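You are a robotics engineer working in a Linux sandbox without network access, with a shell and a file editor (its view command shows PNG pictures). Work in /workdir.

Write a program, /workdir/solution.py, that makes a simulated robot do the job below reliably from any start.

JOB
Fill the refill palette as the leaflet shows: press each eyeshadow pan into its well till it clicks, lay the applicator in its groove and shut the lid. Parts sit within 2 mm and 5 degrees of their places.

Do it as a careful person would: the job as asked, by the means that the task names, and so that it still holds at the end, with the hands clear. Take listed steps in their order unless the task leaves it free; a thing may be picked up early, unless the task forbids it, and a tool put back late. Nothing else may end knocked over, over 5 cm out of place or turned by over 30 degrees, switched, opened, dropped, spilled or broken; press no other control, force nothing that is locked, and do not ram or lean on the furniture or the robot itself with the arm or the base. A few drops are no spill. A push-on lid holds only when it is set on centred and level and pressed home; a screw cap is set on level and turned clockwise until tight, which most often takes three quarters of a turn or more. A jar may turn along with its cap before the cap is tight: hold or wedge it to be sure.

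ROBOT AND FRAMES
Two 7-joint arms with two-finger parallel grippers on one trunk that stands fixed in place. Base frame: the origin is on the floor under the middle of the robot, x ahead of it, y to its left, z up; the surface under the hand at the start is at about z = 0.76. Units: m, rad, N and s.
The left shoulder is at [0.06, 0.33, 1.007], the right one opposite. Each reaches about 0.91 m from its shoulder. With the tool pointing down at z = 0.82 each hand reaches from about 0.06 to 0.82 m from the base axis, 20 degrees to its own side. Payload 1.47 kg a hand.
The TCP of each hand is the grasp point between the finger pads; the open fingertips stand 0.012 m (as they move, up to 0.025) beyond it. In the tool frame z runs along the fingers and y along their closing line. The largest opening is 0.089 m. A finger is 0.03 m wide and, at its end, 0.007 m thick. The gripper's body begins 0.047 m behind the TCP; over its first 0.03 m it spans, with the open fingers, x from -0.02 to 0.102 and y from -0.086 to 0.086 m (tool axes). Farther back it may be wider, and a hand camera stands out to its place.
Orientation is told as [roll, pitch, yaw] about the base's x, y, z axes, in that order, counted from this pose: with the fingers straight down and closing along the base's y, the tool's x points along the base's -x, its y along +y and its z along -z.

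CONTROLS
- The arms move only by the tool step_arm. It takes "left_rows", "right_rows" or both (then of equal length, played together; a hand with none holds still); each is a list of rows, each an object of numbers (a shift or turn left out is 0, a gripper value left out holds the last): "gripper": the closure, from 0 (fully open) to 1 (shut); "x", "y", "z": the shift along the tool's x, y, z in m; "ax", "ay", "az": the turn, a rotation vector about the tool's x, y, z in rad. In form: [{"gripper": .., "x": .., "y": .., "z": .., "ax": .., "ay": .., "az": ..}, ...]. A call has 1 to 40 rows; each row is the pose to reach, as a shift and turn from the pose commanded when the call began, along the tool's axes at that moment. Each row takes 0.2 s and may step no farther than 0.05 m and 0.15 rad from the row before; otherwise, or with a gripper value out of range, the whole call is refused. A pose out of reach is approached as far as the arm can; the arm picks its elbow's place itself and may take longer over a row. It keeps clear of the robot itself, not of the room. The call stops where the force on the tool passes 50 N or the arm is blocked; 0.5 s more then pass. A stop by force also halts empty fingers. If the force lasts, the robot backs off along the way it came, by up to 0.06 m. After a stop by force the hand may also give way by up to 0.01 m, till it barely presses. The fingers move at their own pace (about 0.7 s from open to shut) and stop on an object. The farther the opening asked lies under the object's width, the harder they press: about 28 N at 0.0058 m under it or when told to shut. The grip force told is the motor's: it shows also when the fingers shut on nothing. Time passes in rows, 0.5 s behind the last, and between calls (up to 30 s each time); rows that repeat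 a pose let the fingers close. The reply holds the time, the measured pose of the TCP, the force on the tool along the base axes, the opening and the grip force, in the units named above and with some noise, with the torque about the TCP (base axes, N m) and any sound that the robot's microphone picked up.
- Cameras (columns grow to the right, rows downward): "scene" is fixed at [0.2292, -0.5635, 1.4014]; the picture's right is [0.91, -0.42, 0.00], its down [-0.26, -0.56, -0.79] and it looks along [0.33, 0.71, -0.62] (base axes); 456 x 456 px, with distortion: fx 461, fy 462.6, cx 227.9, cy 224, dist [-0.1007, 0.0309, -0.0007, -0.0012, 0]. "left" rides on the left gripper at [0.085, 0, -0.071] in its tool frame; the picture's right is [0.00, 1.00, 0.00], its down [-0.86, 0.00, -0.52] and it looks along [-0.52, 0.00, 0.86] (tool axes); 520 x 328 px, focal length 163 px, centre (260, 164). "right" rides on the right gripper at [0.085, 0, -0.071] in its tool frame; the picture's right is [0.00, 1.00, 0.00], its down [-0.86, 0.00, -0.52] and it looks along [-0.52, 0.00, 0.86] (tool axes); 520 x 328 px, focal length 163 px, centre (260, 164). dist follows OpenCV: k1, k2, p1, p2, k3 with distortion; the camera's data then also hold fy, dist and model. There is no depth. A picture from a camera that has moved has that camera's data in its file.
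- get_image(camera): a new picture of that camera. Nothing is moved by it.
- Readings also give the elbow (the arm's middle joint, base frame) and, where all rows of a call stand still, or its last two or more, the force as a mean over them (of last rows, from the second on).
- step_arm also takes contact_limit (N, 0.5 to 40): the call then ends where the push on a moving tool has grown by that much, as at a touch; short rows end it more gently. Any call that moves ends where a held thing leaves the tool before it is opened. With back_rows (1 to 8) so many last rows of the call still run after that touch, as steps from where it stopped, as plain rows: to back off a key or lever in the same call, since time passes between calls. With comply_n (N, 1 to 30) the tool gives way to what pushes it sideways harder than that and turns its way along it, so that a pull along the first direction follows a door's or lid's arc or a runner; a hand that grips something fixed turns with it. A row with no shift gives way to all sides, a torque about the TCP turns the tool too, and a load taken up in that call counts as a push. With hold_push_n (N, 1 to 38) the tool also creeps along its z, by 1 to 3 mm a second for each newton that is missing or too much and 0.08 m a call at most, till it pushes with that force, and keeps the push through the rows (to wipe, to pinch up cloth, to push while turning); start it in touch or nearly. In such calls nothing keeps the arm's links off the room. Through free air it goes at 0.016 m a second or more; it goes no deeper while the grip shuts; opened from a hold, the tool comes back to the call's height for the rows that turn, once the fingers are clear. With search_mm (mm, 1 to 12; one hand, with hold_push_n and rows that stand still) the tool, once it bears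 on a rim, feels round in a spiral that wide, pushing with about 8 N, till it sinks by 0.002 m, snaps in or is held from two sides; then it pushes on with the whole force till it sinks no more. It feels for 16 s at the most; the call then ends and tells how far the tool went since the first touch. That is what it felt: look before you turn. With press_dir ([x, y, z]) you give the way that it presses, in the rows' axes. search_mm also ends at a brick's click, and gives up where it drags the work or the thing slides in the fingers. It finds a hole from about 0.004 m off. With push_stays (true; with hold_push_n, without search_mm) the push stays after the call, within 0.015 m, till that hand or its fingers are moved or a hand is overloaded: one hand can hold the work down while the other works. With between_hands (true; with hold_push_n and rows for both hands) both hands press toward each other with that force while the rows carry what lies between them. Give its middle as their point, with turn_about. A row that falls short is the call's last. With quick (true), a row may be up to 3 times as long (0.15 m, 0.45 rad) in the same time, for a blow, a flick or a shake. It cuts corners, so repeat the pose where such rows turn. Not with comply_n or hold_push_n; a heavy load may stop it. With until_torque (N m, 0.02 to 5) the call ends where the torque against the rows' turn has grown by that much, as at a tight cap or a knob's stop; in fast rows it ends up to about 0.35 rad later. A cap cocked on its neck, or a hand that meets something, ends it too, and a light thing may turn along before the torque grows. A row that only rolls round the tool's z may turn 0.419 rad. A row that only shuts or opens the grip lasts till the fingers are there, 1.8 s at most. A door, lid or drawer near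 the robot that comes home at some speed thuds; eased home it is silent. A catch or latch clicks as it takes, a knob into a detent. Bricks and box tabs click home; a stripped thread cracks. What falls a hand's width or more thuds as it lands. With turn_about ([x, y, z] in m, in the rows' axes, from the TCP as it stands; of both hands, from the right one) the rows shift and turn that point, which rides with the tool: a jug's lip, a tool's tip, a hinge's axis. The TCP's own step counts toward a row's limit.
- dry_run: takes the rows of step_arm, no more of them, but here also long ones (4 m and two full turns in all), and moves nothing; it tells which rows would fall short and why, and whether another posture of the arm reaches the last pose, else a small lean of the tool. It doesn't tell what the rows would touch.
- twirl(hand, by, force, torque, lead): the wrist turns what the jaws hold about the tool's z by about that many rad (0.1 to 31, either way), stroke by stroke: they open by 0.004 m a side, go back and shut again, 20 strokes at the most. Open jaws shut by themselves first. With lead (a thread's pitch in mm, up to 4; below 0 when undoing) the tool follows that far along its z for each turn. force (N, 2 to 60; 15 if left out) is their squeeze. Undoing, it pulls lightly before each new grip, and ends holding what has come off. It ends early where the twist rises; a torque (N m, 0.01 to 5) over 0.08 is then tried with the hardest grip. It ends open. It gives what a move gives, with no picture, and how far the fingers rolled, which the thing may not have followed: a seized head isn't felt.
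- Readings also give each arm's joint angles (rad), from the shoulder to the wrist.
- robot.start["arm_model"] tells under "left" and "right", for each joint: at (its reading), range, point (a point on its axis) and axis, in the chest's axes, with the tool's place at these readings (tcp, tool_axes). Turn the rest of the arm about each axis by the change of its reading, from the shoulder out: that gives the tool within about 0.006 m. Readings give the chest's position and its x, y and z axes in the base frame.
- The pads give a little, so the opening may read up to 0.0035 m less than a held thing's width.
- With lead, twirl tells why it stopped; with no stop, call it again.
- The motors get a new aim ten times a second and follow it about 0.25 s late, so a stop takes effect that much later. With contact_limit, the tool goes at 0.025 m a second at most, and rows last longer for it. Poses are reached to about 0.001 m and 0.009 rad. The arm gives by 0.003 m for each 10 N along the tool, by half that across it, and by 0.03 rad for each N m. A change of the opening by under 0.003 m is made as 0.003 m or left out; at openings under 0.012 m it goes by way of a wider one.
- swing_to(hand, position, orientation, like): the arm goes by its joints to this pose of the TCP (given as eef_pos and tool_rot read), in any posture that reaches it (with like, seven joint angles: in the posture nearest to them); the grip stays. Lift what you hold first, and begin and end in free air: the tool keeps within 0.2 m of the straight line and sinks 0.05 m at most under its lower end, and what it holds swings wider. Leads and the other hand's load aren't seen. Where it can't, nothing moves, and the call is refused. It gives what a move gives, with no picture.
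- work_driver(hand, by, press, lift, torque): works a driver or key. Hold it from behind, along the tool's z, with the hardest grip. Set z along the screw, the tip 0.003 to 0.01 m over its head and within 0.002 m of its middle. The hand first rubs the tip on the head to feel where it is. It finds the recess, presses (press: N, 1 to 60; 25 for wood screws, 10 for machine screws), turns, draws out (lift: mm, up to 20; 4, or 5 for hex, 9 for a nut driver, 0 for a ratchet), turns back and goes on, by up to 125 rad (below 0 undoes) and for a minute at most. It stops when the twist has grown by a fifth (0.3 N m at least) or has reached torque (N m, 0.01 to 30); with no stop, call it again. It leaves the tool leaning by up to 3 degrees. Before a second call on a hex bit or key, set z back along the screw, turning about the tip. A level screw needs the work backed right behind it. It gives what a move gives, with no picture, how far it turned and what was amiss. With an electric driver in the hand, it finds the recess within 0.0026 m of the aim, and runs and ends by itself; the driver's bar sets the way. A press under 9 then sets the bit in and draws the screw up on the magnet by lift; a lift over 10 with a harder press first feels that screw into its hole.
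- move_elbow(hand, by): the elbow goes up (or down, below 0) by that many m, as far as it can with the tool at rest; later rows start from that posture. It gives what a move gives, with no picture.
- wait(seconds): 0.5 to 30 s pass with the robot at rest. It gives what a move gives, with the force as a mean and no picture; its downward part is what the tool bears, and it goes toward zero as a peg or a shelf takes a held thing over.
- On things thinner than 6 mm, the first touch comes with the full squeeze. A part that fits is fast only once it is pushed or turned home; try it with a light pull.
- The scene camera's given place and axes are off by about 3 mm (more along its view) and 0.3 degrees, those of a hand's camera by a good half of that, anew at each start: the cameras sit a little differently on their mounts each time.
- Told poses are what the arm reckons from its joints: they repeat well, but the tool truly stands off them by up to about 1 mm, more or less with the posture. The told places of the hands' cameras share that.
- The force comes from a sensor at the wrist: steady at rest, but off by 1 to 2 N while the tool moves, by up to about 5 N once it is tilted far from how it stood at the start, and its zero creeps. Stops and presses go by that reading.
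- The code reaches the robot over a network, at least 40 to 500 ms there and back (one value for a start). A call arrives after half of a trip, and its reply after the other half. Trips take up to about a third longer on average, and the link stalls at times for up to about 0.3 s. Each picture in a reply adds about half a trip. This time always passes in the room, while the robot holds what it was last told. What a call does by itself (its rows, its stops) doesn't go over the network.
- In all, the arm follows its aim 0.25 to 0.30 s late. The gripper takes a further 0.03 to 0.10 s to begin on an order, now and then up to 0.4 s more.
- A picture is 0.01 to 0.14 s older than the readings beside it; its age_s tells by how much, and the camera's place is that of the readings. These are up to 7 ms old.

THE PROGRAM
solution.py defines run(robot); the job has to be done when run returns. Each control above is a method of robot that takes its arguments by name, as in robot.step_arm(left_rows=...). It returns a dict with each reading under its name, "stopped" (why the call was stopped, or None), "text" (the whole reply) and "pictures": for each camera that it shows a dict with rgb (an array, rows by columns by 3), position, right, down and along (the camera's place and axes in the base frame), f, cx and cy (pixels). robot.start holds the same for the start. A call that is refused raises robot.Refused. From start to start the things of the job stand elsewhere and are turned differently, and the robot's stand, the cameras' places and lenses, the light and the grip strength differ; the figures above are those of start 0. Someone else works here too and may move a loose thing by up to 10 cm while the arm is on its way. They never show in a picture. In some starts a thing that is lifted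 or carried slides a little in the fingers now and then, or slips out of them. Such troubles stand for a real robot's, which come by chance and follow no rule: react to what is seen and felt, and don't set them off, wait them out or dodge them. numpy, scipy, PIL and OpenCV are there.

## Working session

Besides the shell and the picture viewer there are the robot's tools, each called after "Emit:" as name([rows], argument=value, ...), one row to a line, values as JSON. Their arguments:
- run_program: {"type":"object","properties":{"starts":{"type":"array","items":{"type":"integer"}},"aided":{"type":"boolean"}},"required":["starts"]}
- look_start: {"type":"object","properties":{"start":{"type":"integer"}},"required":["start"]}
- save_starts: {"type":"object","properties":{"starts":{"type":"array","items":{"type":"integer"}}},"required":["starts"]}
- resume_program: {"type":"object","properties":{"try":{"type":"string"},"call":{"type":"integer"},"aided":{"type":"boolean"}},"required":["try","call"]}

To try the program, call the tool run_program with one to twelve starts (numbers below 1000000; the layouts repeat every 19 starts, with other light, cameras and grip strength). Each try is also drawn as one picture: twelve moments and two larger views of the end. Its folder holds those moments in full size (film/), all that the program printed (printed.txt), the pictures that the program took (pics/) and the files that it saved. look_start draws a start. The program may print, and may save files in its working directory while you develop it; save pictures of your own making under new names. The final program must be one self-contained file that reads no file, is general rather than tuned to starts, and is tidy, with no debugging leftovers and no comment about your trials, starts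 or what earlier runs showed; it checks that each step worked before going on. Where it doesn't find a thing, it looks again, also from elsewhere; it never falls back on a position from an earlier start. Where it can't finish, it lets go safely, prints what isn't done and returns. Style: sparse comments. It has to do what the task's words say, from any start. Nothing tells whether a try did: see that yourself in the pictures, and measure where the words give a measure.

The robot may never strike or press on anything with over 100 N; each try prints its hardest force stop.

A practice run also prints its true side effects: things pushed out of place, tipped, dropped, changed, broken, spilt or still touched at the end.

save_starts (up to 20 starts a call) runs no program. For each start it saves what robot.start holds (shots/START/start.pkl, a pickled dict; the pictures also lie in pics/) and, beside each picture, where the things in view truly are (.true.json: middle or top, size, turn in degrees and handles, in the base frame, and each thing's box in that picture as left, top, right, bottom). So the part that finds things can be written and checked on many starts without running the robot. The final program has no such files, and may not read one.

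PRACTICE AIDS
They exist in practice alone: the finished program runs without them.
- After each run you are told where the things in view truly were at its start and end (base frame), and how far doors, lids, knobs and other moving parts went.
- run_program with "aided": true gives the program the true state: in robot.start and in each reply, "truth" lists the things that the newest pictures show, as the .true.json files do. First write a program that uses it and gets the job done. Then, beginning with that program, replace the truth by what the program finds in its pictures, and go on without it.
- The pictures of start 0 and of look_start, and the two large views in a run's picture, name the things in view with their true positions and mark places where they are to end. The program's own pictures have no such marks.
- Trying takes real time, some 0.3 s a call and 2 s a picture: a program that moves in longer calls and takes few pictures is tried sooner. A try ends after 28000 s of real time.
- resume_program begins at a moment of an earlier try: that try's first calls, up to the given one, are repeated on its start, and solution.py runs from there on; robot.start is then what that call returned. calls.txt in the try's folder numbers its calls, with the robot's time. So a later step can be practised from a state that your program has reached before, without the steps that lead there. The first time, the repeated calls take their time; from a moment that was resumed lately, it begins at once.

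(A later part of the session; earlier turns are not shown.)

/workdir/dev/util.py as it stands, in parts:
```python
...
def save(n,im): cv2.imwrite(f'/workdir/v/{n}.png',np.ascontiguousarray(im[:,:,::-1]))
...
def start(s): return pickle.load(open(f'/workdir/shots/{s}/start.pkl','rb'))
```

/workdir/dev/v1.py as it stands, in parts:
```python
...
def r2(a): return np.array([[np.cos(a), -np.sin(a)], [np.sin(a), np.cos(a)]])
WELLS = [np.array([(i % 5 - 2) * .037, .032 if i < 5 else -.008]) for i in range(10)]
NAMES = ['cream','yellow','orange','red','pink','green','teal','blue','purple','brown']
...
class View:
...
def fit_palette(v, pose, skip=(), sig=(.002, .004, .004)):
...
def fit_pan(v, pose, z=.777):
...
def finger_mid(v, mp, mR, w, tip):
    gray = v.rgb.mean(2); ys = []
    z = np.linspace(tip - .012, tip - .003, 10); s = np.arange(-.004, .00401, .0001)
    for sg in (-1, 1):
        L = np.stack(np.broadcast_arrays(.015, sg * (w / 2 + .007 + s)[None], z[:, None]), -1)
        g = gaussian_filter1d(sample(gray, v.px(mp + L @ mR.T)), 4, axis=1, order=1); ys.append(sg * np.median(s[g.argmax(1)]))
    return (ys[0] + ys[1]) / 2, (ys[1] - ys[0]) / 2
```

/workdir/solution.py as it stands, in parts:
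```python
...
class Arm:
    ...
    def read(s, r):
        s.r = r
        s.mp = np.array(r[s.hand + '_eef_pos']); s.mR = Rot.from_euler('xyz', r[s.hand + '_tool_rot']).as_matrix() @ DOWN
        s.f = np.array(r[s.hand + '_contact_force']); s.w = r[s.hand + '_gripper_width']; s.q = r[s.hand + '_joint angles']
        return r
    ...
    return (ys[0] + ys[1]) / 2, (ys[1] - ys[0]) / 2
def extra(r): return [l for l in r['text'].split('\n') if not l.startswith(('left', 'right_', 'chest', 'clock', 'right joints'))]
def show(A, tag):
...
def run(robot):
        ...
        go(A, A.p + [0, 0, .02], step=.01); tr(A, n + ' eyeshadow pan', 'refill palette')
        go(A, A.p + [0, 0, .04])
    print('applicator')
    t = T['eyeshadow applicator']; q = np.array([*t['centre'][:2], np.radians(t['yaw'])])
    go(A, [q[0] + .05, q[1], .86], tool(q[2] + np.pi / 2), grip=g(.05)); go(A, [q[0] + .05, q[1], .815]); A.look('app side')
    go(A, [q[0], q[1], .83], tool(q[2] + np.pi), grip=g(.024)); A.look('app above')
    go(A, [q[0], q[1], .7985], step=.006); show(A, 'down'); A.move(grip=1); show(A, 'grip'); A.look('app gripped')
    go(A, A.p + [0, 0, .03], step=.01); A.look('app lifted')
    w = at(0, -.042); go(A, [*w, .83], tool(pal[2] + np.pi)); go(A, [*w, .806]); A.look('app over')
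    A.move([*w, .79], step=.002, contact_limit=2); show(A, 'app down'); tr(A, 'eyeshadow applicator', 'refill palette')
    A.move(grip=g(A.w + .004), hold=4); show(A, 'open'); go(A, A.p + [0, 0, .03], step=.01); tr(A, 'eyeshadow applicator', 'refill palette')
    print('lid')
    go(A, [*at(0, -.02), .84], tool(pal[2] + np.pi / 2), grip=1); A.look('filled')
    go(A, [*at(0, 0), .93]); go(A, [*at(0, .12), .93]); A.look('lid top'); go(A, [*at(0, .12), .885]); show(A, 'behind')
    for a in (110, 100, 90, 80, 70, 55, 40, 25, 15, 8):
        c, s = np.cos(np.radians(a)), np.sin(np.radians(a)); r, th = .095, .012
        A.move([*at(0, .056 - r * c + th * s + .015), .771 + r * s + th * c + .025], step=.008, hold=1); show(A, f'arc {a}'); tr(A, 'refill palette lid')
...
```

```bash
cd /workdir; cut -c1-400 $(ls -d runs/* | tail -1)/printed.txt
```

```text
[ 0.60406 -0.02216 -1.54451] [-0.00023  0.00015 -0.00144] 0.1944262247289681 468 -0.0009249999999999984
pinch
  down: cmd [551.6 -23.5 792.5] at [552.  -23.7 792.6] f [-0.1 -0.2  0.3] w 0.0128 gf 0.0 []
  pinched: cmd [551.6 -23.5 792.5] at [551.4 -23.6 792.2] f [-1.2  0.3  0.3] w 0.0084 gf 22.1 []
  slid: cmd [481.6 -23.5 792.5] at [482.3 -24.1 792.3] f [ 1.3  0.  -0.2] w 0.0084 gf 21.9 []
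  open: cmd [481.6 -23.5 792.5] at [482.2 -24.2 792.3] f [ 0.3 -0.1 -0.3] w 0.0125 gf 0.0 []
   refill palette {'centre': [0.534, -0.021, 0.765], 'yaw': -88.0, 'tilt': 0, 'foot_top_z': [0.76, 0.771]}
   refill palette lid {'centre': [0.614, -0.019, 0.823], 'handles': [[0.623, -0.019, 0.881]], 'now': 105.0}
yellow (0, 0)
  pan [ 0.60642  0.2491  -1.0542 ] -0.00037506710822761413 0.1304220872053486
  pal [ 0.53395 -0.01915 -1.56752] [ 0.00011  0.00255 -0.00018] 0.268703523277967 293
  ready: cmd [565.9  18.5 806. ] at [565.8  18.4 806. ] f [-0.3  0.1 -0.3] w 0.0281 gf 22.0 []
  actual offset [ 0.0006  -0.00019]
  search: cmd [565.9  18.5 806. ] at [566.3  16.7 803.9] f [2.1 0.4 7.5] w 0.0281 gf 22.0 ['the left tool went since the first touch: [-0.0003, -0.001, -0.0005]']
  took 17.300000000000004
  still: cmd [566.3  16.7 803.9] at [566.2  16.7 803.9] f [1.8 0.6 7.4] w 0.0281 gf 22.0 []
  open: cmd [566.3  16.7 803.9] at [565.8  16.6 803.6] f [0.1 0.1 0.4] w 0.0313 gf 0.0 []
   yellow eyeshadow pan {'centre': [0.563, 0.017, 0.777], 'yaw': -91.0, 'tilt': 2, 'foot_top_z': [0.77, 0.784]}
   refill palette {'centre': [0.533, -0.03, 0.765], 'yaw': -90.0, 'tilt': 0, 'foot_top_z': [0.76, 0.771]}
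red (0.0012, 0.0005)
  pan [ 0.64845  0.29009 -1.40333] -0.0006740033258325707 0.2002857858928597
  pal [ 0.54226 -0.02013 -1.5508 ] [-0.00453 -0.07472 -0.00085] 0.6363559040292379 83
  ready: cmd [576.1 -56.5 806. ] at [575.1 -57.  803.7] f [-0.9  0.8  0.6] w 0.0281 gf 21.3 []
  actual offset [0.00147 0.00113]
  search: cmd [573.9 -51.6 789.9] at [573.9 -51.6 789.9] f [-0.9  0.   2.2] w 0.0281 gf 21.8 ['the left tool went since the first touch: [-0.0018, 0.0052, -0.007]', 'stopped in row 10 (left hand): it sank and bears again, or is held from two sides; the commanded pose is now the measured one']
  took 11.5
  still: cmd [573.9 -51.6 789.9] at [574.8 -51.  789.9] f [-0.8 -1.1  1.8] w 0.0281 gf 21.7 []
  open: cmd [573.9 -51.6 789.9] at [574.8 -51.2 789.1] f [-0.4 -0.2 -0.2] w 0.0313 gf 0.0 []
   red eyeshadow pan {'centre': [0.574, -0.051, 0.766], 'yaw': -90.0, 'tilt': 0, 'foot_top_z': [0.76, 0.773]}
   refill palette {'centre': [0.477, -0.141, 0.765], 'yaw': -123.0, 'tilt': 0, 'foot_top_z': [0.76, 0.771]}
teal (0, 0.002)
  pan [ 0.6674   0.23829 -1.28668] -0.0004575663159806466 0.158740032832125
  pal [ 0.53979 -0.03071 -1.52459] [0.00102 0.03827 0.04906] 0.6082245084357217 92
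  ready: cmd [531.7   6.6 806. ] at [532.5   7.2 806.8] f [-0.3  0.1  0. ] w 0.0281 gf 22.1 []
  actual offset [-0.00028  0.00235]
  search: cmd [531.7   6.6 806. ] at [532.4   6.9 793. ] f [0.8 0.9 8.9] w 0.0281 gf 21.8 ['the left tool went since the first touch: [-0.0004, 0.0001, 0.0]']
  took 18.099999999999994
  still: cmd [532.4   6.9 793. ] at [532.2   6.8 793. ] f [0.7 0.5 8.9] w 0.0281 gf 21.5 []
  open: cmd [532.4   6.9 793. ] at [532.1   6.7 793.2] f [-0.3 -0.3  0.5] w 0.0313 gf 0.0 []
   teal eyeshadow pan {'centre': [0.53, 0.007, 0.766], 'yaw': -87.0, 'tilt': 0, 'foot_top_z': [0.76, 0.773]}
   refill palette {'centre': [0.477, -0.141, 0.765], 'yaw': -123.0, 'tilt': 0, 'foot_top_z': [0.76, 0.771]}
purple (-0.0025, 0)
  pan [ 0.62375  0.19225 -1.43482] -0.00020211734412036597 0.880741524697452
  pal [ 0.54355 -0.0262  -1.56129] [ 0.00047  0.00412 -0.01754] 0.282533077473592 86
  ready: cmd [535.5 -60.7 806. ] at [532.3 -60.  799.9] f [-0.3 -0.5 -0.1] w 0.0 gf 17.1 []
  actual offset [-0.00237 -0.00066]
  search: cmd [535.5 -60.7 806. ] at [532.4 -60.1 795.3] f [ 0.2 -3.4  7.9] w 0.0 gf 17.5 ['the left tool went since the first touch: [0.0, 0.0002, 0.0]']
  took 17.400000000000006
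  still: cmd [532.4 -60.1 795.3] at [532.4 -60.2 795.3] f [ 0.3 -3.3  8. ] w 0.0 gf 17.4 []
  open: cmd [532.4 -60.1 795.3] at [532.5 -59.6 795.6] f [-0.3  0.3  0.9] w 0.0307 gf 0.0 []
   purple eyeshadow pan {'centre': [0.602, 0.275, 0.77], 'yaw': -83.0, 'tilt': 0, 'foot_top_z': [0.764, 0.777]}
   refill palette {'centre': [0.477, -0.141, 0.765], 'yaw': -123.0, 'tilt': 0, 'foot_top_z': [0.76, 0.771]}
brown (0.002, -0.0025)
  pan [ 0.68581  0.18737 -1.18547] -0.0011349668701605695 0.21699316624445858
  pal [ 0.53693 -0.02497 -1.55376] [ 0.00352  0.07439 -0.02763] 0.312598338362732 85
  ready: cmd [ 525.1 -104.9  806. ] at [528.2 -99.8 804.9] f [1.8 3.9 9.3] w 0.0281 gf 22.1 []
  actual offset [ 0.00165 -0.00195]
  search: cmd [ 525.1 -104.9  806. ] at [ 523.1 -100.8  804.7] f [-0.7  0.2  8.2] w 0.0281 gf 21.8 ['the left tool went since the first touch: [-0.0051, -0.0011, -0.0003]']
  took 16.899999999999977
  still: cmd [ 523.1 -100.8  804.7] at [ 523.2 -100.9  804.7] f [-0.7  0.1  8.1] w 0.0281 gf 22.2 []
  open: cmd [ 523.1 -100.8  804.7] at [ 523.  -100.7  805.8] f [-0.2  0.6  1. ] w 0.0313 gf 0.7 []
   brown eyeshadow pan {'centre': [0.521, -0.1, 0.783], 'yaw': -90.0, 'tilt': 30, 'foot_top_z': [0.77, 0.795]}
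   refill palette {'centre': [0.477, -0.141, 0.765], 'yaw': -123.0, 'tilt': 0, 'foot_top_z': [0.76, 0.771]}
applicator
  down: cmd [571.  205.  798.5] at [586.5 203.3 804.2] f [-5.9  1.5 19.8] w 0.0255 gf 2.8 []
  grip: cmd [571.  205.  798.5] at [589.8 203.3 802.8] f [ 2.8  0.6 13.7] w 0.0 gf 15.9 []
  app down: cmd [497.2 -23.1 795.3] at [497.2 -23.1 795.3] f [-0.7  0.6  0.5] w 0.0 gf 16.1 ["stopped in row 4 (left hand): touch"]
   eyeshadow applicator {'centre': [0.583, 0.208, 0.775], 'yaw': -72.0, 'tilt': 0, 'foot_top_z': [0.771, 0.78]}
   refill palette {'centre': [0.477, -0.141, 0.765], 'yaw': -123.0, 'tilt': 0, 'foot_top_z': [0.76, 0.771]}
  open: cmd [497.2 -23.1 795.3] at [497.3 -23.1 795.7] f [-0.3  0.3  1.2] w 0.0035 gf 0.1 []
   eyeshadow applicator {'centre': [0.583, 0.208, 0.775], 'yaw': -72.0, 'tilt': 0, 'foot_top_z': [0.771, 0.78]}
   refill palette {'centre': [0.477, -0.141, 0.765], 'yaw': -123.0, 'tilt': 0, 'foot_top_z': [0.76, 0.771]}
lid
  behind: cmd [656.9 -22.9 885. ] at [656.4 -22.9 885.6] f [-0.6 -0.2 -0.4] w 0.0 gf 17.8 []
  arc 110: cmd [651.7 -23.  881.2] at [651.  -23.  882.2] f [-0.5  0.1  0. ] w 0.0 gf 18.7 []
   refill palette lid {'centre': [0.544, -0.185, 0.823], 'handles': [[0.551, -0.19, 0.881]], 'now': 105.0}
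  arc 100: cmd [636.2 -23.3 887.5] at [635.5 -23.1 888. ] f [-0.3  0.  -0.2] w 0.0 gf 17.8 []
   refill palette lid {'centre': [0.544, -0.185, 0.823], 'handles': [[0.551, -0.19, 0.881]], 'now': 105.0}
  arc 90: cmd [619.9 -23.6 891. ] at [619.5 -24.  891.2] f [-0.6 -0.5 -0.1] w 0.0 gf 17.8 []
   refill palette lid {'centre': [0.544, -0.185, 0.823], 'handles': [[0.551, -0.19, 0.881]], 'now': 105.0}
  arc 80: cmd [603.2 -23.8 891.6] at [602.8 -23.9 891.5] f [-0.4  0.1  0.2] w 0.0 gf 17.6 []
   refill palette lid {'centre': [0.544, -0.185, 0.823], 'handles': [[0.551, -0.19, 0.881]], 'now': 105.0}
  arc 70: cmd [586.7 -24.1 889.4] at [586.1 -24.6 889.9] f [-0.3  0.   0. ] w 0.0 gf 17.6 []
   refill palette lid {'centre': [0.544, -0.185, 0.823], 'handles': [[0.551, -0.19, 0.881]], 'now': 105.0}
  arc 55: cmd [563.3 -24.5 880.7] at [562.7 -24.9 881.2] f [-0.7  0.3 -0.3] w 0.0 gf 17.9 []
   refill palette lid {'centre': [0.544, -0.185, 0.823], 'handles': [[0.551, -0.19, 0.881]], 'now': 105.0}
  arc 40: cmd [542.9 -24.9 866.3] at [542.  -24.7 866.3] f [-0.3 -0.1 -0.2] w 0.0 gf 17.7 []
   refill palette lid {'centre': [0.544, -0.185, 0.823], 'handles': [[0.551, -0.19, 0.881]], 'now': 105.0}
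  arc 25: cmd [526.9 -25.1 847. ] at [526.8 -25.5 847.5] f [-0.7 -0.2  0.2] w 0.0 gf 17.3 []
   refill palette lid {'centre': [0.544, -0.185, 0.823], 'handles': [[0.551, -0.19, 0.881]], 'now': 105.0}
  arc 15: cmd [519.3 -25.3 832.2] at [519.1 -26.  832.7] f [-0.6 -0.1  0. ] w 0.0 gf 18.0 []
   refill palette lid {'centre': [0.544, -0.185, 0.823], 'handles': [[0.551, -0.19, 0.881]], 'now': 105.0}
  arc 8: cmd [515.5 -25.3 821.1] at [515.4 -25.1 821.1] f [-0.4  0.2 -0.2] w 0.0 gf 17.8 []
   refill palette lid {'centre': [0.544, -0.185, 0.823], 'handles': [[0.551, -0.19, 0.881]], 'now': 105.0}
  push: cmd [498.9 -25.6 818.1] at [498.8 -25.6 818. ] f [-0.7  0.   0.1] w 0.0 gf 17.7 []
  push: cmd [498.9 -25.6 815.1] at [498.9 -25.6 815. ] f [-0.7 -0.3  0. ] w 0.0 gf 18.0 []
  push: cmd [498.9 -25.6 812.1] at [498.8 -25.6 812. ] f [-0.5 -0.3 -0.2] w 0.0 gf 18.7 []
  push: cmd [498.9 -25.6 809.1] at [499.1 -25.7 808.9] f [-0.5  0.1  0. ] w 0.0 gf 17.5 []
  push: cmd [498.9 -25.6 806.1] at [499.4 -25.8 806. ] f [-0.7  0.   0.2] w 0.0 gf 17.6 []
  push: cmd [498.9 -25.6 803.1] at [499.1 -25.8 803.3] f [-0.5 -0.1  0. ] w 0.0 gf 18.0 []
  push: cmd [498.9 -25.6 800.1] at [499.3 -26.  800.1] f [-0.1 -0.1  0. ] w 0.0 gf 17.6 []
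  push: cmd [498.9 -25.6 797.1] at [498.6 -25.5 797.1] f [-0.6  0.   0. ] w 0.0 gf 17.6 []
  push: cmd [498.9 -25.6 794.1] at [499.  -25.3 795.1] f [-0.4  0.7  2.3] w 0.0 gf 17.8 []
  push: cmd [498.9 -25.6 791.1] at [499.1 -25.3 795.1] f [-3.   2.6  7.4] w 0.0 gf 18.1 []
  push: cmd [498.9 -25.6 788.1] at [499.1 -25.3 795. ] f [-5.4  4.7 13. ] w 0.0 gf 18.0 []
  push: cmd [498.9 -25.6 785.1] at [499.2 -25.3 794.9] f [-7.5  6.9 18.4] w 0.0 gf 18.0 []
  push: cmd [498.9 -25.6 782.1] at [499.3 -25.4 794.8] f [-9.9  8.8 23.9] w 0.0 gf 18.0 []
  push: cmd [498.9 -25.6 779.1] at [499.4 -25.4 794.8] f [-12.1  10.9  29.2] w 0.0 gf 17.4 []
   refill palette lid {'centre': [0.544, -0.185, 0.823], 'handles': [[0.551, -0.19, 0.881]], 'now': 105.0}
   refill palette {'centre': [0.477, -0.141, 0.765], 'yaw': -123.0, 'tilt': 0, 'foot_top_z': [0.76, 0.771]}
   eyeshadow applicator {'centre': [0.583, 0.208, 0.775], 'yaw': -72.0, 'tilt': 0, 'foot_top_z': [0.771, 0.78]}
```

```bash
cd /workdir; python3 -c "
import sys; sys.path.insert(0,'dev')
from util import *
L=pickle.load(open('runs/007_start11/log.pkl','rb'))
D={t:r for t,r in L}
o=[cv2.resize(D[t]['pictures']['left']['rgb'][40:290,110:410],None,fx=2,fy=2,interpolation=cv2.INTER_CUBIC) for t in ('pinch above','yellow over well','red over well','purple above','purple gripped','app side','app above','app gripped','app lifted')]
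save('a',np.vstack([np.hstack(o[i*3:i*3+3]) for i in range(3)]))
for t in ('app side','app above','app gripped'): print(D[t]['arm'][0], np.degrees(np.arctan2(-D[t]['arm'][1][1,0],-D[t]['arm'][1][0,0])))
"; grep -n "" runs/007_start11/calls.txt | sed -n '100,112p' | cut -c1-200
```

```text
[0.6337 0.2013 0.8078] 17.41791697197702
[0.5835 0.2039 0.8233] 107.3149950280032
[0.5898 0.2033 0.8028] 107.48688236654245
100:100 169.4 s step_arm
101:101 169.4 s get_image
102:102 171.0 s step_arm
103:103 173.8 s step_arm
104:104 174.7 s step_arm
105:105 174.8 s get_image
106:106 175.9 s step_arm
107:107 176.8 s step_arm
108:108 176.9 s get_image
109:109 193.7 s step_arm
110:110 194.7 s step_arm
111:111 194.7 s get_image
112:112 197.0 s step_arm
```

View /workdir/v/a.png

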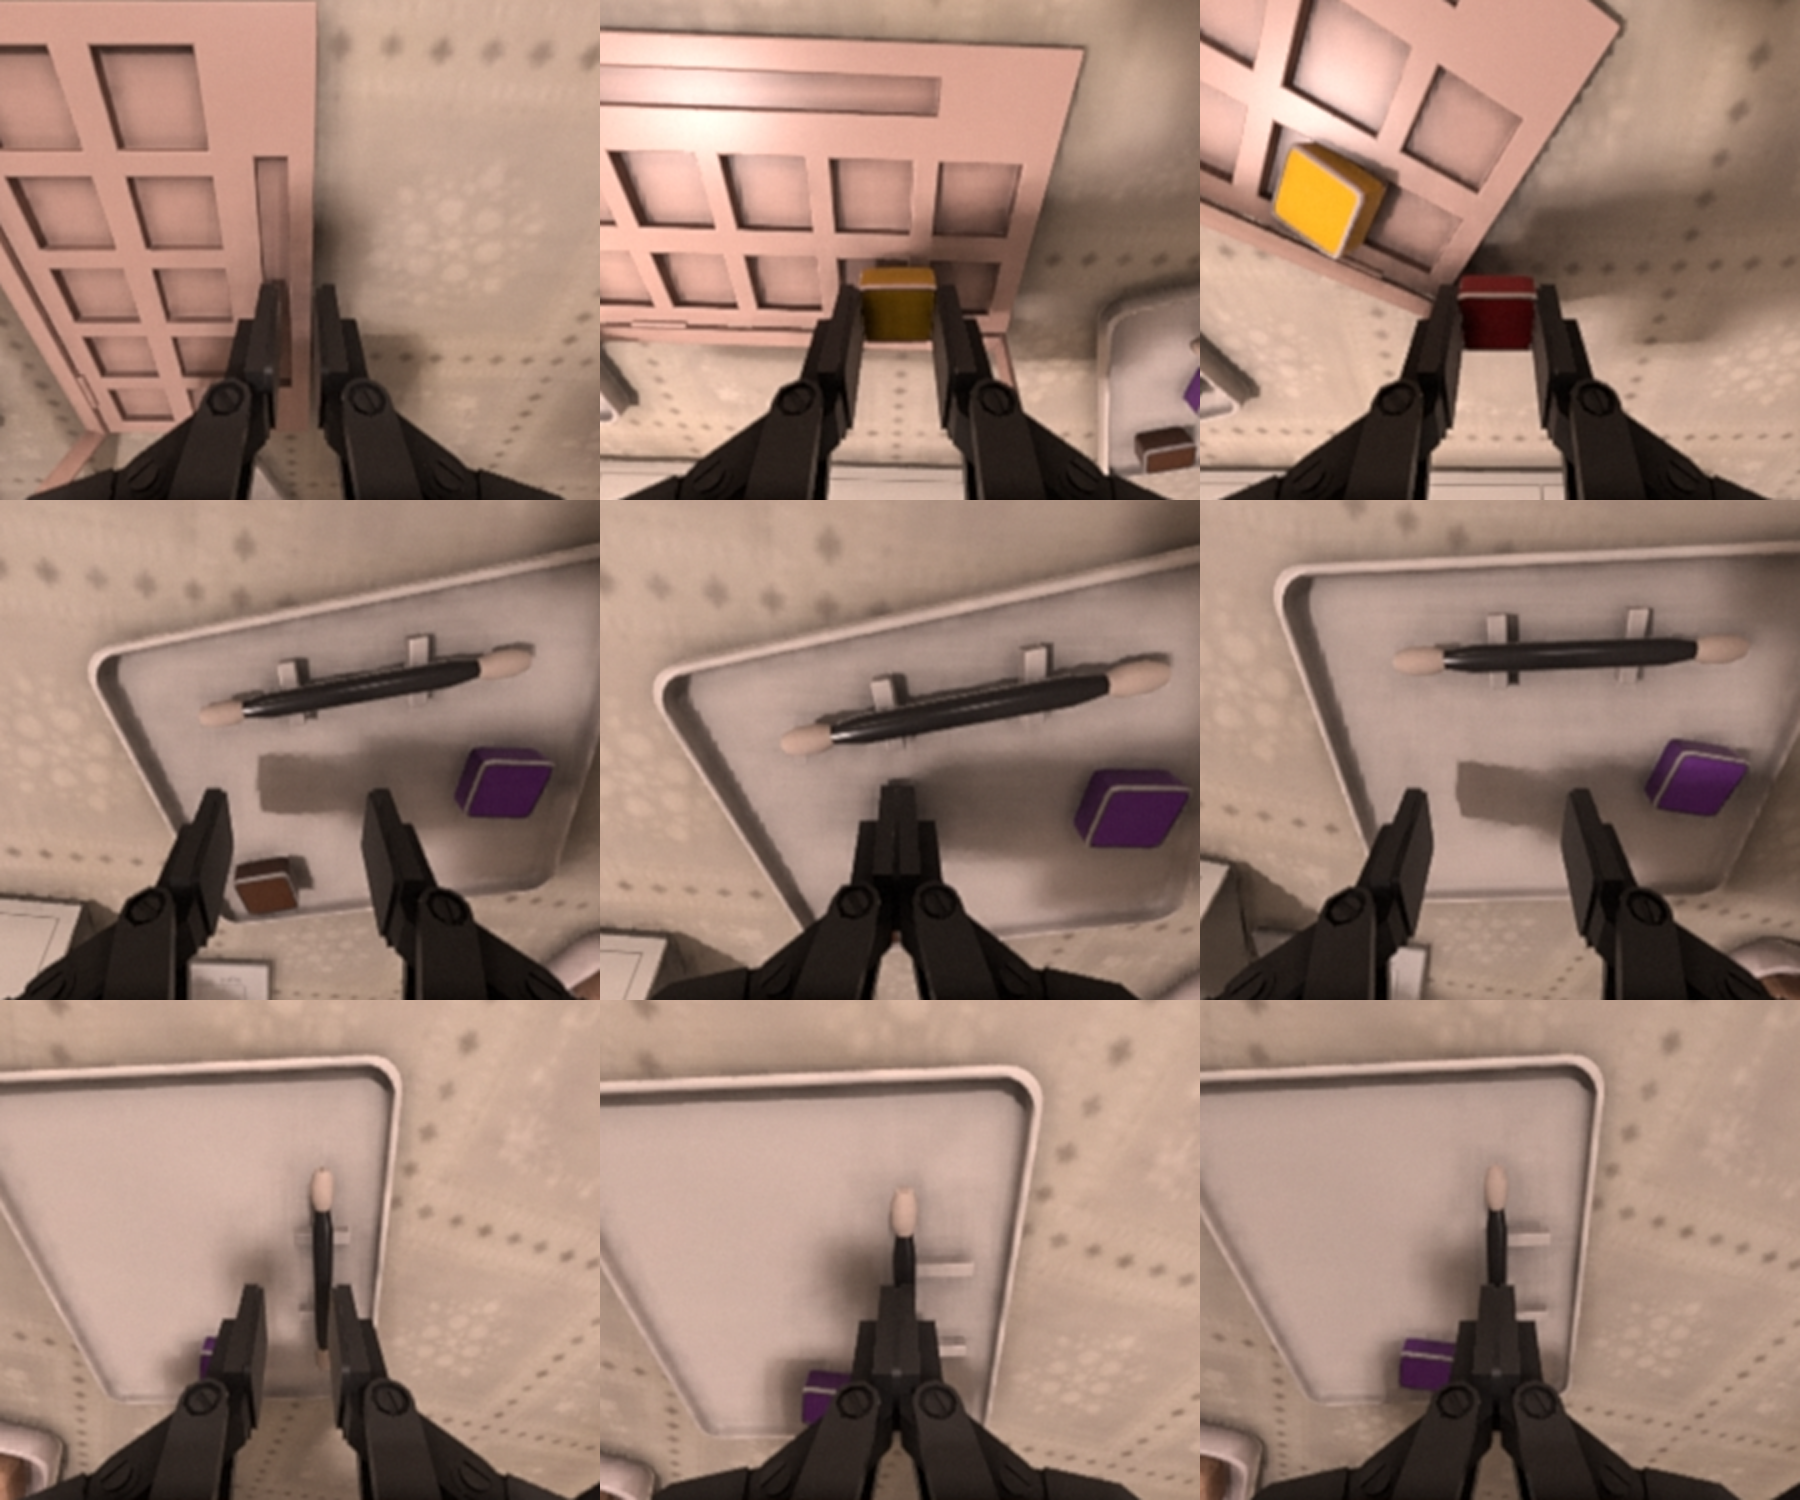

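```bash
cd /workdir; cat > dev/m1.py <<'E'
import time, pickle
import cv2
import numpy as np
from scipy.spatial.transform import Rotation
Rot = Rotation
DOWN = np.diag([-1.0, 1.0, -1.0])
LOG = []
def keep(tag, r):
    LOG.append((tag, r))
def dump():
    with open('log.pkl', 'wb') as f: pickle.dump(LOG, f)
def truth(r): return {t['name']: t for t in r.get('truth', [])}
def wrap(a, period=2 * np.pi): return (a + period / 2) % period - period / 2
def attitude(yaw, lean=0.0): return Rotation.from_euler('yz', [-lean, yaw]).as_matrix() @ DOWN

class Hand:
    def __init__(self, robot, side):
        self.robot, self.side = robot, side
        self.sign = 1 if side == 'left' else -1
        self.shoulder = np.add(robot.start['chest position'], robot.start['arm_model'][side]['point'][0])
        self.heard = []
        self.read(robot.start)
    def read(self, r):
        s = self.side; self.r = r
        self.p = np.array(r[s + '_eef_pos'])
        self.R = Rotation.from_euler('xyz', r[s + '_tool_rot']).as_matrix() @ DOWN
        self.yaw = np.arctan2(-self.R[0, 1], self.R[1, 1])
        self.lean = np.arctan2(-self.R[2, 0], -self.R[2, 2])
        self.force = np.array(r[s + '_contact_force']); self.width = r[s + '_gripper_width']
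        self.wrist = -self.sign * r[s + '_joint angles'][6]
        self.heard += [l[6:].strip() for l in r['text'].split('\n') if l.startswith('heard:')]
        return r
    def stretch(self, p, yaw, lean=0.0):
        z = attitude(yaw, lean)[:, 2]; d = p - .2468 * z - self.shoulder; a = d @ z
        return np.hypot(a, np.sqrt(d @ d - a * a) - .076)
    def twist(self, p, yaw, lean=0.0):
        u = (p - self.shoulder) @ attitude(yaw, lean)
        return -np.arctan2(u[1], u[0])
    def play(self, poses, width=None, **how):
        rows = []
        for p, R in poses:
            v = np.r_[(p - self.p) @ self.R, Rotation.from_matrix(self.R.T @ R).as_rotvec()]
            rows.append(dict(zip(('x', 'y', 'z', 'ax', 'ay', 'az'), map(float, v))))
            if width is not None: rows[-1]['gripper'] = float(np.clip(1 - width / .0895, 0, 1))
        return self.read(self.robot.step_arm(**{self.side + '_rows': rows}, **how))['stopped']
    def go(self, p=None, yaw=None, lean=0.0, width=None, step=.035, hold=1, turn=None, **how):
        p = self.p if p is None else np.array(p, float)
        if turn is None: turn = 0 if yaw is None else wrap(yaw - self.yaw)
        a, b = np.r_[self.p, self.yaw, self.lean], np.r_[p, self.yaw + turn, lean]
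        n = int(max(np.linalg.norm((b - a)[:3]) / step, np.linalg.norm((b - a)[3:]) / .13)) + 1
        way = [(q[:3], attitude(*q[3:])) for q in np.linspace(a, b, n + 1)[1:]]; way += way[-1:] * hold
        size = 40 if abs(turn) < 3 else 22
        for k in range(0, len(way), size):
            stopped = self.play(way[k:k + size], width, **how)
            if stopped: return stopped
    def winding(self, p, yaw, lean=0.0):
        change = self.twist(np.array(p), yaw, lean) - self.wrist
        turn = wrap(yaw - self.yaw)
        return turn + 2 * np.pi * round((-change - turn) / (2 * np.pi))
    def fly(self, p, yaw, lean=0.0, width=None):
        return self.go(p, None, lean, width, turn=self.winding(p, yaw, lean))
    def still(self, n=2, width=None, **how): return self.play([(self.p, self.R)] * n, width, **how)
    def look(self, tag=''):
        r = self.robot.get_image(camera=self.side); r['arm'] = (self.p, self.R, self.width); r['side'] = self.side; self.last = r; keep(tag, r); return r['pictures'][self.side]
def extra(r): return [l for l in r['text'].split('\n') if not l.startswith(('left_', 'right_', 'chest', 'clock', 'right joints', 'left joints'))]
def show(A, tag):
    print(f"  {tag}: t {A.r['clock']} at {np.round(A.p*1000,1)} yaw {np.degrees(A.yaw):.1f} lean {np.degrees(A.lean):.1f} j7 {A.wrist} f {A.force} w {A.width} gf {A.r[A.side+'_gripper_force']}", str(extra(A.r)).replace('the force on the tool changed by as much as was asked; the commanded pose now lies on the row\'s line, as far along as the tool got','touch')[:300])
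def tr(A, *names):
    A.look('tr'); T = truth(A.last)
    for n in names:
        t = T.get(n, {}); print('     ', n, {k: t[k] for k in t if k in ('centre', 'yaw', 'tilt', 'foot_top_z', 'now', 'handles')})
    return T
E
cat > dev/e5.py <<'E'
def run(robot):
    try: work(robot)
    finally: dump()
def work(robot):
    np.set_printoptions(precision=5, suppress=True)
    T = truth(robot.start); A = Hand(robot, 'left')
    t = T['refill palette']; pal = np.array([*t['centre'][:2], np.radians(t['yaw'])])
    at = lambda x, y: pal[:2] + r2(pal[2]) @ [x, y]
    A.fly([*pal[:2], .94], pal[2] + np.pi / 2, width=.028); show(A, 'fly'); A.go([*at(0, .03), .81])
    v = View(A.look('cal')); pal, m, k = fit_palette(v, pal); fix = v.fix; dy = finger_mid(v, A.p, A.R, A.width, .025)[0]; print(pal, fix, m, k, dy)
    A.go([*at(0, .0), .94])
    for d in (.70, .71, .715, .72, .725):
        p = A.shoulder + [d * np.cos(.2), -d * np.sin(.2), 0]; p[2] = .80; v = (p - A.p) @ A.R
        print(d, A.stretch(p, A.yaw), robot.dry_run(left_rows=[dict(x=v[0], y=v[1], z=v[2])])['text'][:200])
    for n, off in (('yellow', (0, 0)), ('red', (.0012, .0005)), ('teal', (0, .002)), ('brown', (.002, -.002))):
        print(n, off)
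        t = T[n + ' eyeshadow pan']; q = np.array([*t['centre'][:2], np.radians(t['yaw'])])
        A.fly([q[0], q[1], .94], q[2] + np.pi / 2, width=.05); t = tr(A).get(n + ' eyeshadow pan', t); q = np.array([*t['centre'][:2], np.radians(t['yaw'])])
        A.go([q[0], q[1], .815], q[2] + np.pi / 2); show(A, 'hover'); v = View(A.look(n + ' above'), fix)
        q, gr, e = fit_pan(v, q); print('  pan', q, gr, e)
        A.go([q[0], q[1], .7965], q[2] + np.pi / 2, width=.038, step=.006)
        A.still(1, 0); show(A, 'grip'); A.look(n + ' gripped'); held = A.R.T @ (np.r_[q[:2], .777] - A.p); held[1] = dy
        A.go([*A.p[:2], .94]); i = NAMES.index(n); w = at(*WELLS[i])
        A.fly([*w, .94], pal[2] + np.pi / 2); t = tr(A)['refill palette']; pal = np.array([*t['centre'][:2], np.radians(t['yaw'])]); w = at(*WELLS[i])
        A.go([*w, .81], pal[2] + np.pi / 2); v = View(A.look(n + ' over well'), fix)
        pal, m, k = fit_palette(v, pal, skip=(i,)); print('  pal', pal, v.fix, m, k)
        R = attitude(pal[2] + np.pi / 2); w = at(*(WELLS[i] + off)) - (R @ held)[:2]
        for z in (.808, .8065, .8055):
            A.go([*w, z], pal[2] + np.pi / 2); print('  offset', r2(-pal[2]) @ ((A.p + A.R @ held)[:2] - pal[:2]) - WELLS[i])
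        A.look(n + ' ready')
        if n in ('yellow', 'red'):
            A.still(5, hold_push_n=5); show(A, 'push5'); A.still(8, hold_push_n=24, comply_n=3); show(A, 'push24')
        else:
            A.still(9, hold_push_n=24, search_mm=4); show(A, 'search')
        A.look(n + ' pushed'); A.still(5, hold_push_n=2); show(A, 'ease')
        A.still(3, .031); show(A, 'open')
        A.go(A.p + [0, 0, .02], step=.01); show(A, 'up'); tr(A, n + ' eyeshadow pan', 'refill palette')
        A.go([*A.p[:2], .94])
    print('applicator')
    t = tr(A)['eyeshadow applicator']; q = np.array([*t['centre'][:2], np.radians(t['yaw'])])
    A.fly([q[0], q[1], .94], q[2] + np.pi, width=.024); A.look('app high'); A.go([q[0], q[1], .83]); A.look('app above')
    A.go([q[0], q[1], .7985], step=.006); show(A, 'down'); A.still(1, 0); show(A, 'grip'); A.look('app gripped')
    A.go([*A.p[:2], .94]); A.look('app lifted')
    w = at(0, -.042); A.fly([*w, .94], pal[2] + np.pi); A.go([*w, .82]); A.go([*w, .806]); A.look('app over')
    A.go([*w, .79], step=.002, contact_limit=2); show(A, 'app down'); tr(A, 'eyeshadow applicator', 'refill palette')
    A.still(4, A.width + .004); show(A, 'open'); A.go(A.p + [0, 0, .03], step=.01); tr(A, 'eyeshadow applicator', 'refill palette')
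    print('lid')
    A.go([*at(0, -.02), .84], pal[2] + np.pi / 2, width=0); A.look('filled')
    A.go([*at(0, 0), .93]); A.go([*at(0, .12), .93]); A.look('lid top'); A.go([*at(0, .12), .885]); show(A, 'behind')
    for a in (110, 100, 90, 80, 70, 55, 40, 25, 15, 8):
        c, s = np.cos(np.radians(a)), np.sin(np.radians(a)); r, th = .095, .012
        A.go([*at(0, .056 - r * c + th * s + .015), .771 + r * s + th * c + .025], step=.008); show(A, f'arc {a}'); tr(A, 'refill palette lid')
    A.go([*at(0, -.038), A.p[2]])
    for F in (2, 5, 8, 12, 16, 22):
        A.still(4, hold_push_n=F); show(A, 'push')
        if 'heard' in A.r['text']: break
    A.go(A.p + [0, 0, .05]); show(A, 'up'); tr(A, 'refill palette lid', 'refill palette', 'eyeshadow applicator'); A.go(A.p + [0, 0, .1]); A.look('end')
E
cat dev/m1.py dev/v1.py dev/e5.py > solution.py
```

```text
(no output)
```

Emit:
run_program(starts=[11], aided=true)

```text
start 11: the program ran to its end; ended at 168 s after 159 calls; force stops 4, the hardest at 59 N; side effects: none; picture: runs/008_start11/film.png
truly, at the start (base frame, m): refill palette middle [0.602, -0.021, 0.765], turned -88.0 degrees; eyeshadow applicator middle [0.571, 0.205, 0.775], turned -70.0 degrees; cream eyeshadow pan middle [0.647, -0.23, 0.77], turned -82.0 degrees; yellow eyeshadow pan middle [0.604, 0.249, 0.77], turned -60.0 degrees; orange eyeshadow pan middle [0.596, -0.264, 0.77], turned -89.0 degrees; red eyeshadow pan middle [0.646, 0.291, 0.77], turned -81.0 degrees; pink eyeshadow pan middle [0.652, -0.284, 0.77], turned -75.0 degrees; green eyeshadow pan middle [0.643, -0.175, 0.77], turned -89.0 degrees; teal eyeshadow pan middle [0.665, 0.239, 0.77], turned -74.0 degrees; blue eyeshadow pan middle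 [0.591, -0.204, 0.77], turned -96.0 degrees; purple eyeshadow pan middle [0.624, 0.192, 0.77], turned -81.0 degrees; brown eyeshadow pan middle [0.684, 0.187, 0.77], turned -67.0 degrees; right refill tray middle [0.599, -0.234, 0.765], turned -85.0 degrees; left refill tray middle [0.62, 0.223, 0.765], turned -70.0 degrees; refill palette lid middle [0.682, -0.019, 0.823], turned to 105.0 degrees (shut 0.0, open 105.0); stopwatch lanyard middle [0.583, -0.389, 0.763]
truly, at the end (base frame, m): refill palette middle [0.595, -0.019, 0.765], turned -90.0 degrees; eyeshadow applicator middle [0.567, -0.026, 0.775], turned -61.0 degrees; cream eyeshadow pan middle [0.647, -0.23, 0.77], turned -82.0 degrees; yellow eyeshadow pan middle [0.627, 0.019, 0.773], turned -90.0 degrees; orange eyeshadow pan middle [0.596, -0.264, 0.77], turned -89.0 degrees; red eyeshadow pan middle [0.627, -0.055, 0.774], turned -90.0 degrees; pink eyeshadow pan middle [0.652, -0.284, 0.77], turned -75.0 degrees; green eyeshadow pan middle [0.643, -0.175, 0.77], turned -89.0 degrees; teal eyeshadow pan middle [0.587, 0.018, 0.773], turned -89.0 degrees; blue eyeshadow pan middle [0.591, -0.204, 0.77], turned -96.0 degrees; purple eyeshadow pan middle [0.624, 0.192, 0.77], turned -81.0 degrees; brown eyeshadow pan middle [0.587, -0.093, 0.773], turned -89.0 degrees; refill palette lid middle [0.595, -0.019, 0.785], turned to 4.4 degrees (shut 0.0, open 105.0); right refill tray middle [0.599, -0.234, 0.765], turned -85.0 degrees; leaflet middle [0.823, -0.126, 0.893], turned -90.0 degrees; left refill tray middle [0.62, 0.223, 0.765], turned -70.0 degrees
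truly, parts that move: refill palette lid turns from 0 (shut) to 105 (open) degrees: 105 at the start, 4 to 105 on the way, 4.4 at the end
      refill palette lid {'centre': [0.652, -0.018, 0.828], 'handles': [[0.636, -0.018, 0.885]], 'now': 81.0}
  arc 25: t 150.7 at [611.5 -20.1 908.6] yaw 2.5 lean 3.6 j7 2.498 f [-1.9  0.6  3.2] w 0.0 gf 15.6 ['stops so far: 3, the hardest at 59 N', 'stopped in row 8 (left hand): the force on the tool passed its limit at 56 N (the readings are from after the stop); the commanded pose is now the measured one']
      refill palette lid {'centre': [0.642, -0.018, 0.828], 'handles': [[0.617, -0.018, 0.881]], 'now': 71.1}
  arc 15: t 152.7 at [600.2 -20.9 901.4] yaw 2.8 lean 3.6 j7 2.47 f [-0.6 -0.6 -0.1] w 0.0 gf 17.2 ['stops so far: 4, the hardest at 59 N', 'stopped in row 7 (left hand): the force on the tool passed its limit at 53 N (the readings are from after the stop); the commanded pose is now the measured one']
      refill palette lid {'centre': [0.595, -0.018, 0.786], 'handles': [[0.536, -0.018, 0.784]], 'now': 4.6}
  arc 8: t 155.8 at [577.5 -20.6 822. ] yaw 2.9 lean -0.1 j7 2.457 f [-0.4 -0.1 -0.4] w 0.0 gf 17.2 ['stops so far: 4, the hardest at 59 N']
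      refill palette lid {'centre': [0.595, -0.018, 0.786], 'handles': [[0.536, -0.018, 0.784]], 'now': 4.6}
  push: t 158.2 at [561.1 -20.9 818.1] yaw 2.9 lean -0.0 j7 2.438 f [-0.4 -0.3  0.3] w 0.0 gf 17.5 ['stops so far: 4, the hardest at 59 N']
  push: t 159.6 at [561.4 -21.2 816.1] yaw 2.9 lean -0.1 j7 2.438 f [-2.3  1.4  6.2] w 0.0 gf 16.0 ['stops so far: 4, the hardest at 59 N']
  push: t 160.9 at [561.4 -21.2 816. ] yaw 2.9 lean -0.0 j7 2.438 f [-2.   1.4  7.5] w 0.0 gf 15.4 ['stops so far: 4, the hardest at 59 N']
  push: t 162.3 at [561.5 -21.3 815.7] yaw 2.9 lean -0.1 j7 2.44 f [-4.   3.  12.2] w 0.0 gf 15.9 ['stops so far: 4, the hardest at 59 N']
  push: t 163.7 at [561.7 -21.6 815.7] yaw 2.8 lean -0.2 j7 2.442 f [-6.2  4.5 17.1] w 0.0 gf 16.3 ['stops so far: 4, the hardest at 59 N']
  push: t 165.1 at [561.9 -21.7 815.5] yaw 2.8 lean -0.3 j7 2.442 f [-8.1  5.9 21.8] w 0.0 gf 16.2 ['stops so far: 4, the hardest at 59 N']
  up: t 166.2 at [560.3 -20.7 851.1] yaw 2.8 lean 0.4 j7 2.433 f [-0.7 -0.2  0.2] w 0.0 gf 17.8 ['stops so far: 4, the hardest at 59 N']
      refill palette lid {'centre': [0.595, -0.019, 0.785], 'handles': [[0.536, -0.019, 0.784]], 'now': 4.4}
      refill palette {'centre': [0.595, -0.019, 0.765], 'yaw': -90.0, 'tilt': 0, 'foot_top_z': [0.76, 0.771]}
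      eyeshadow applicator {'centre': [0.567, -0.026, 0.775], 'yaw': -61.0, 'tilt': 135, 'foot_top_z': [0.769, 0.782]}
```

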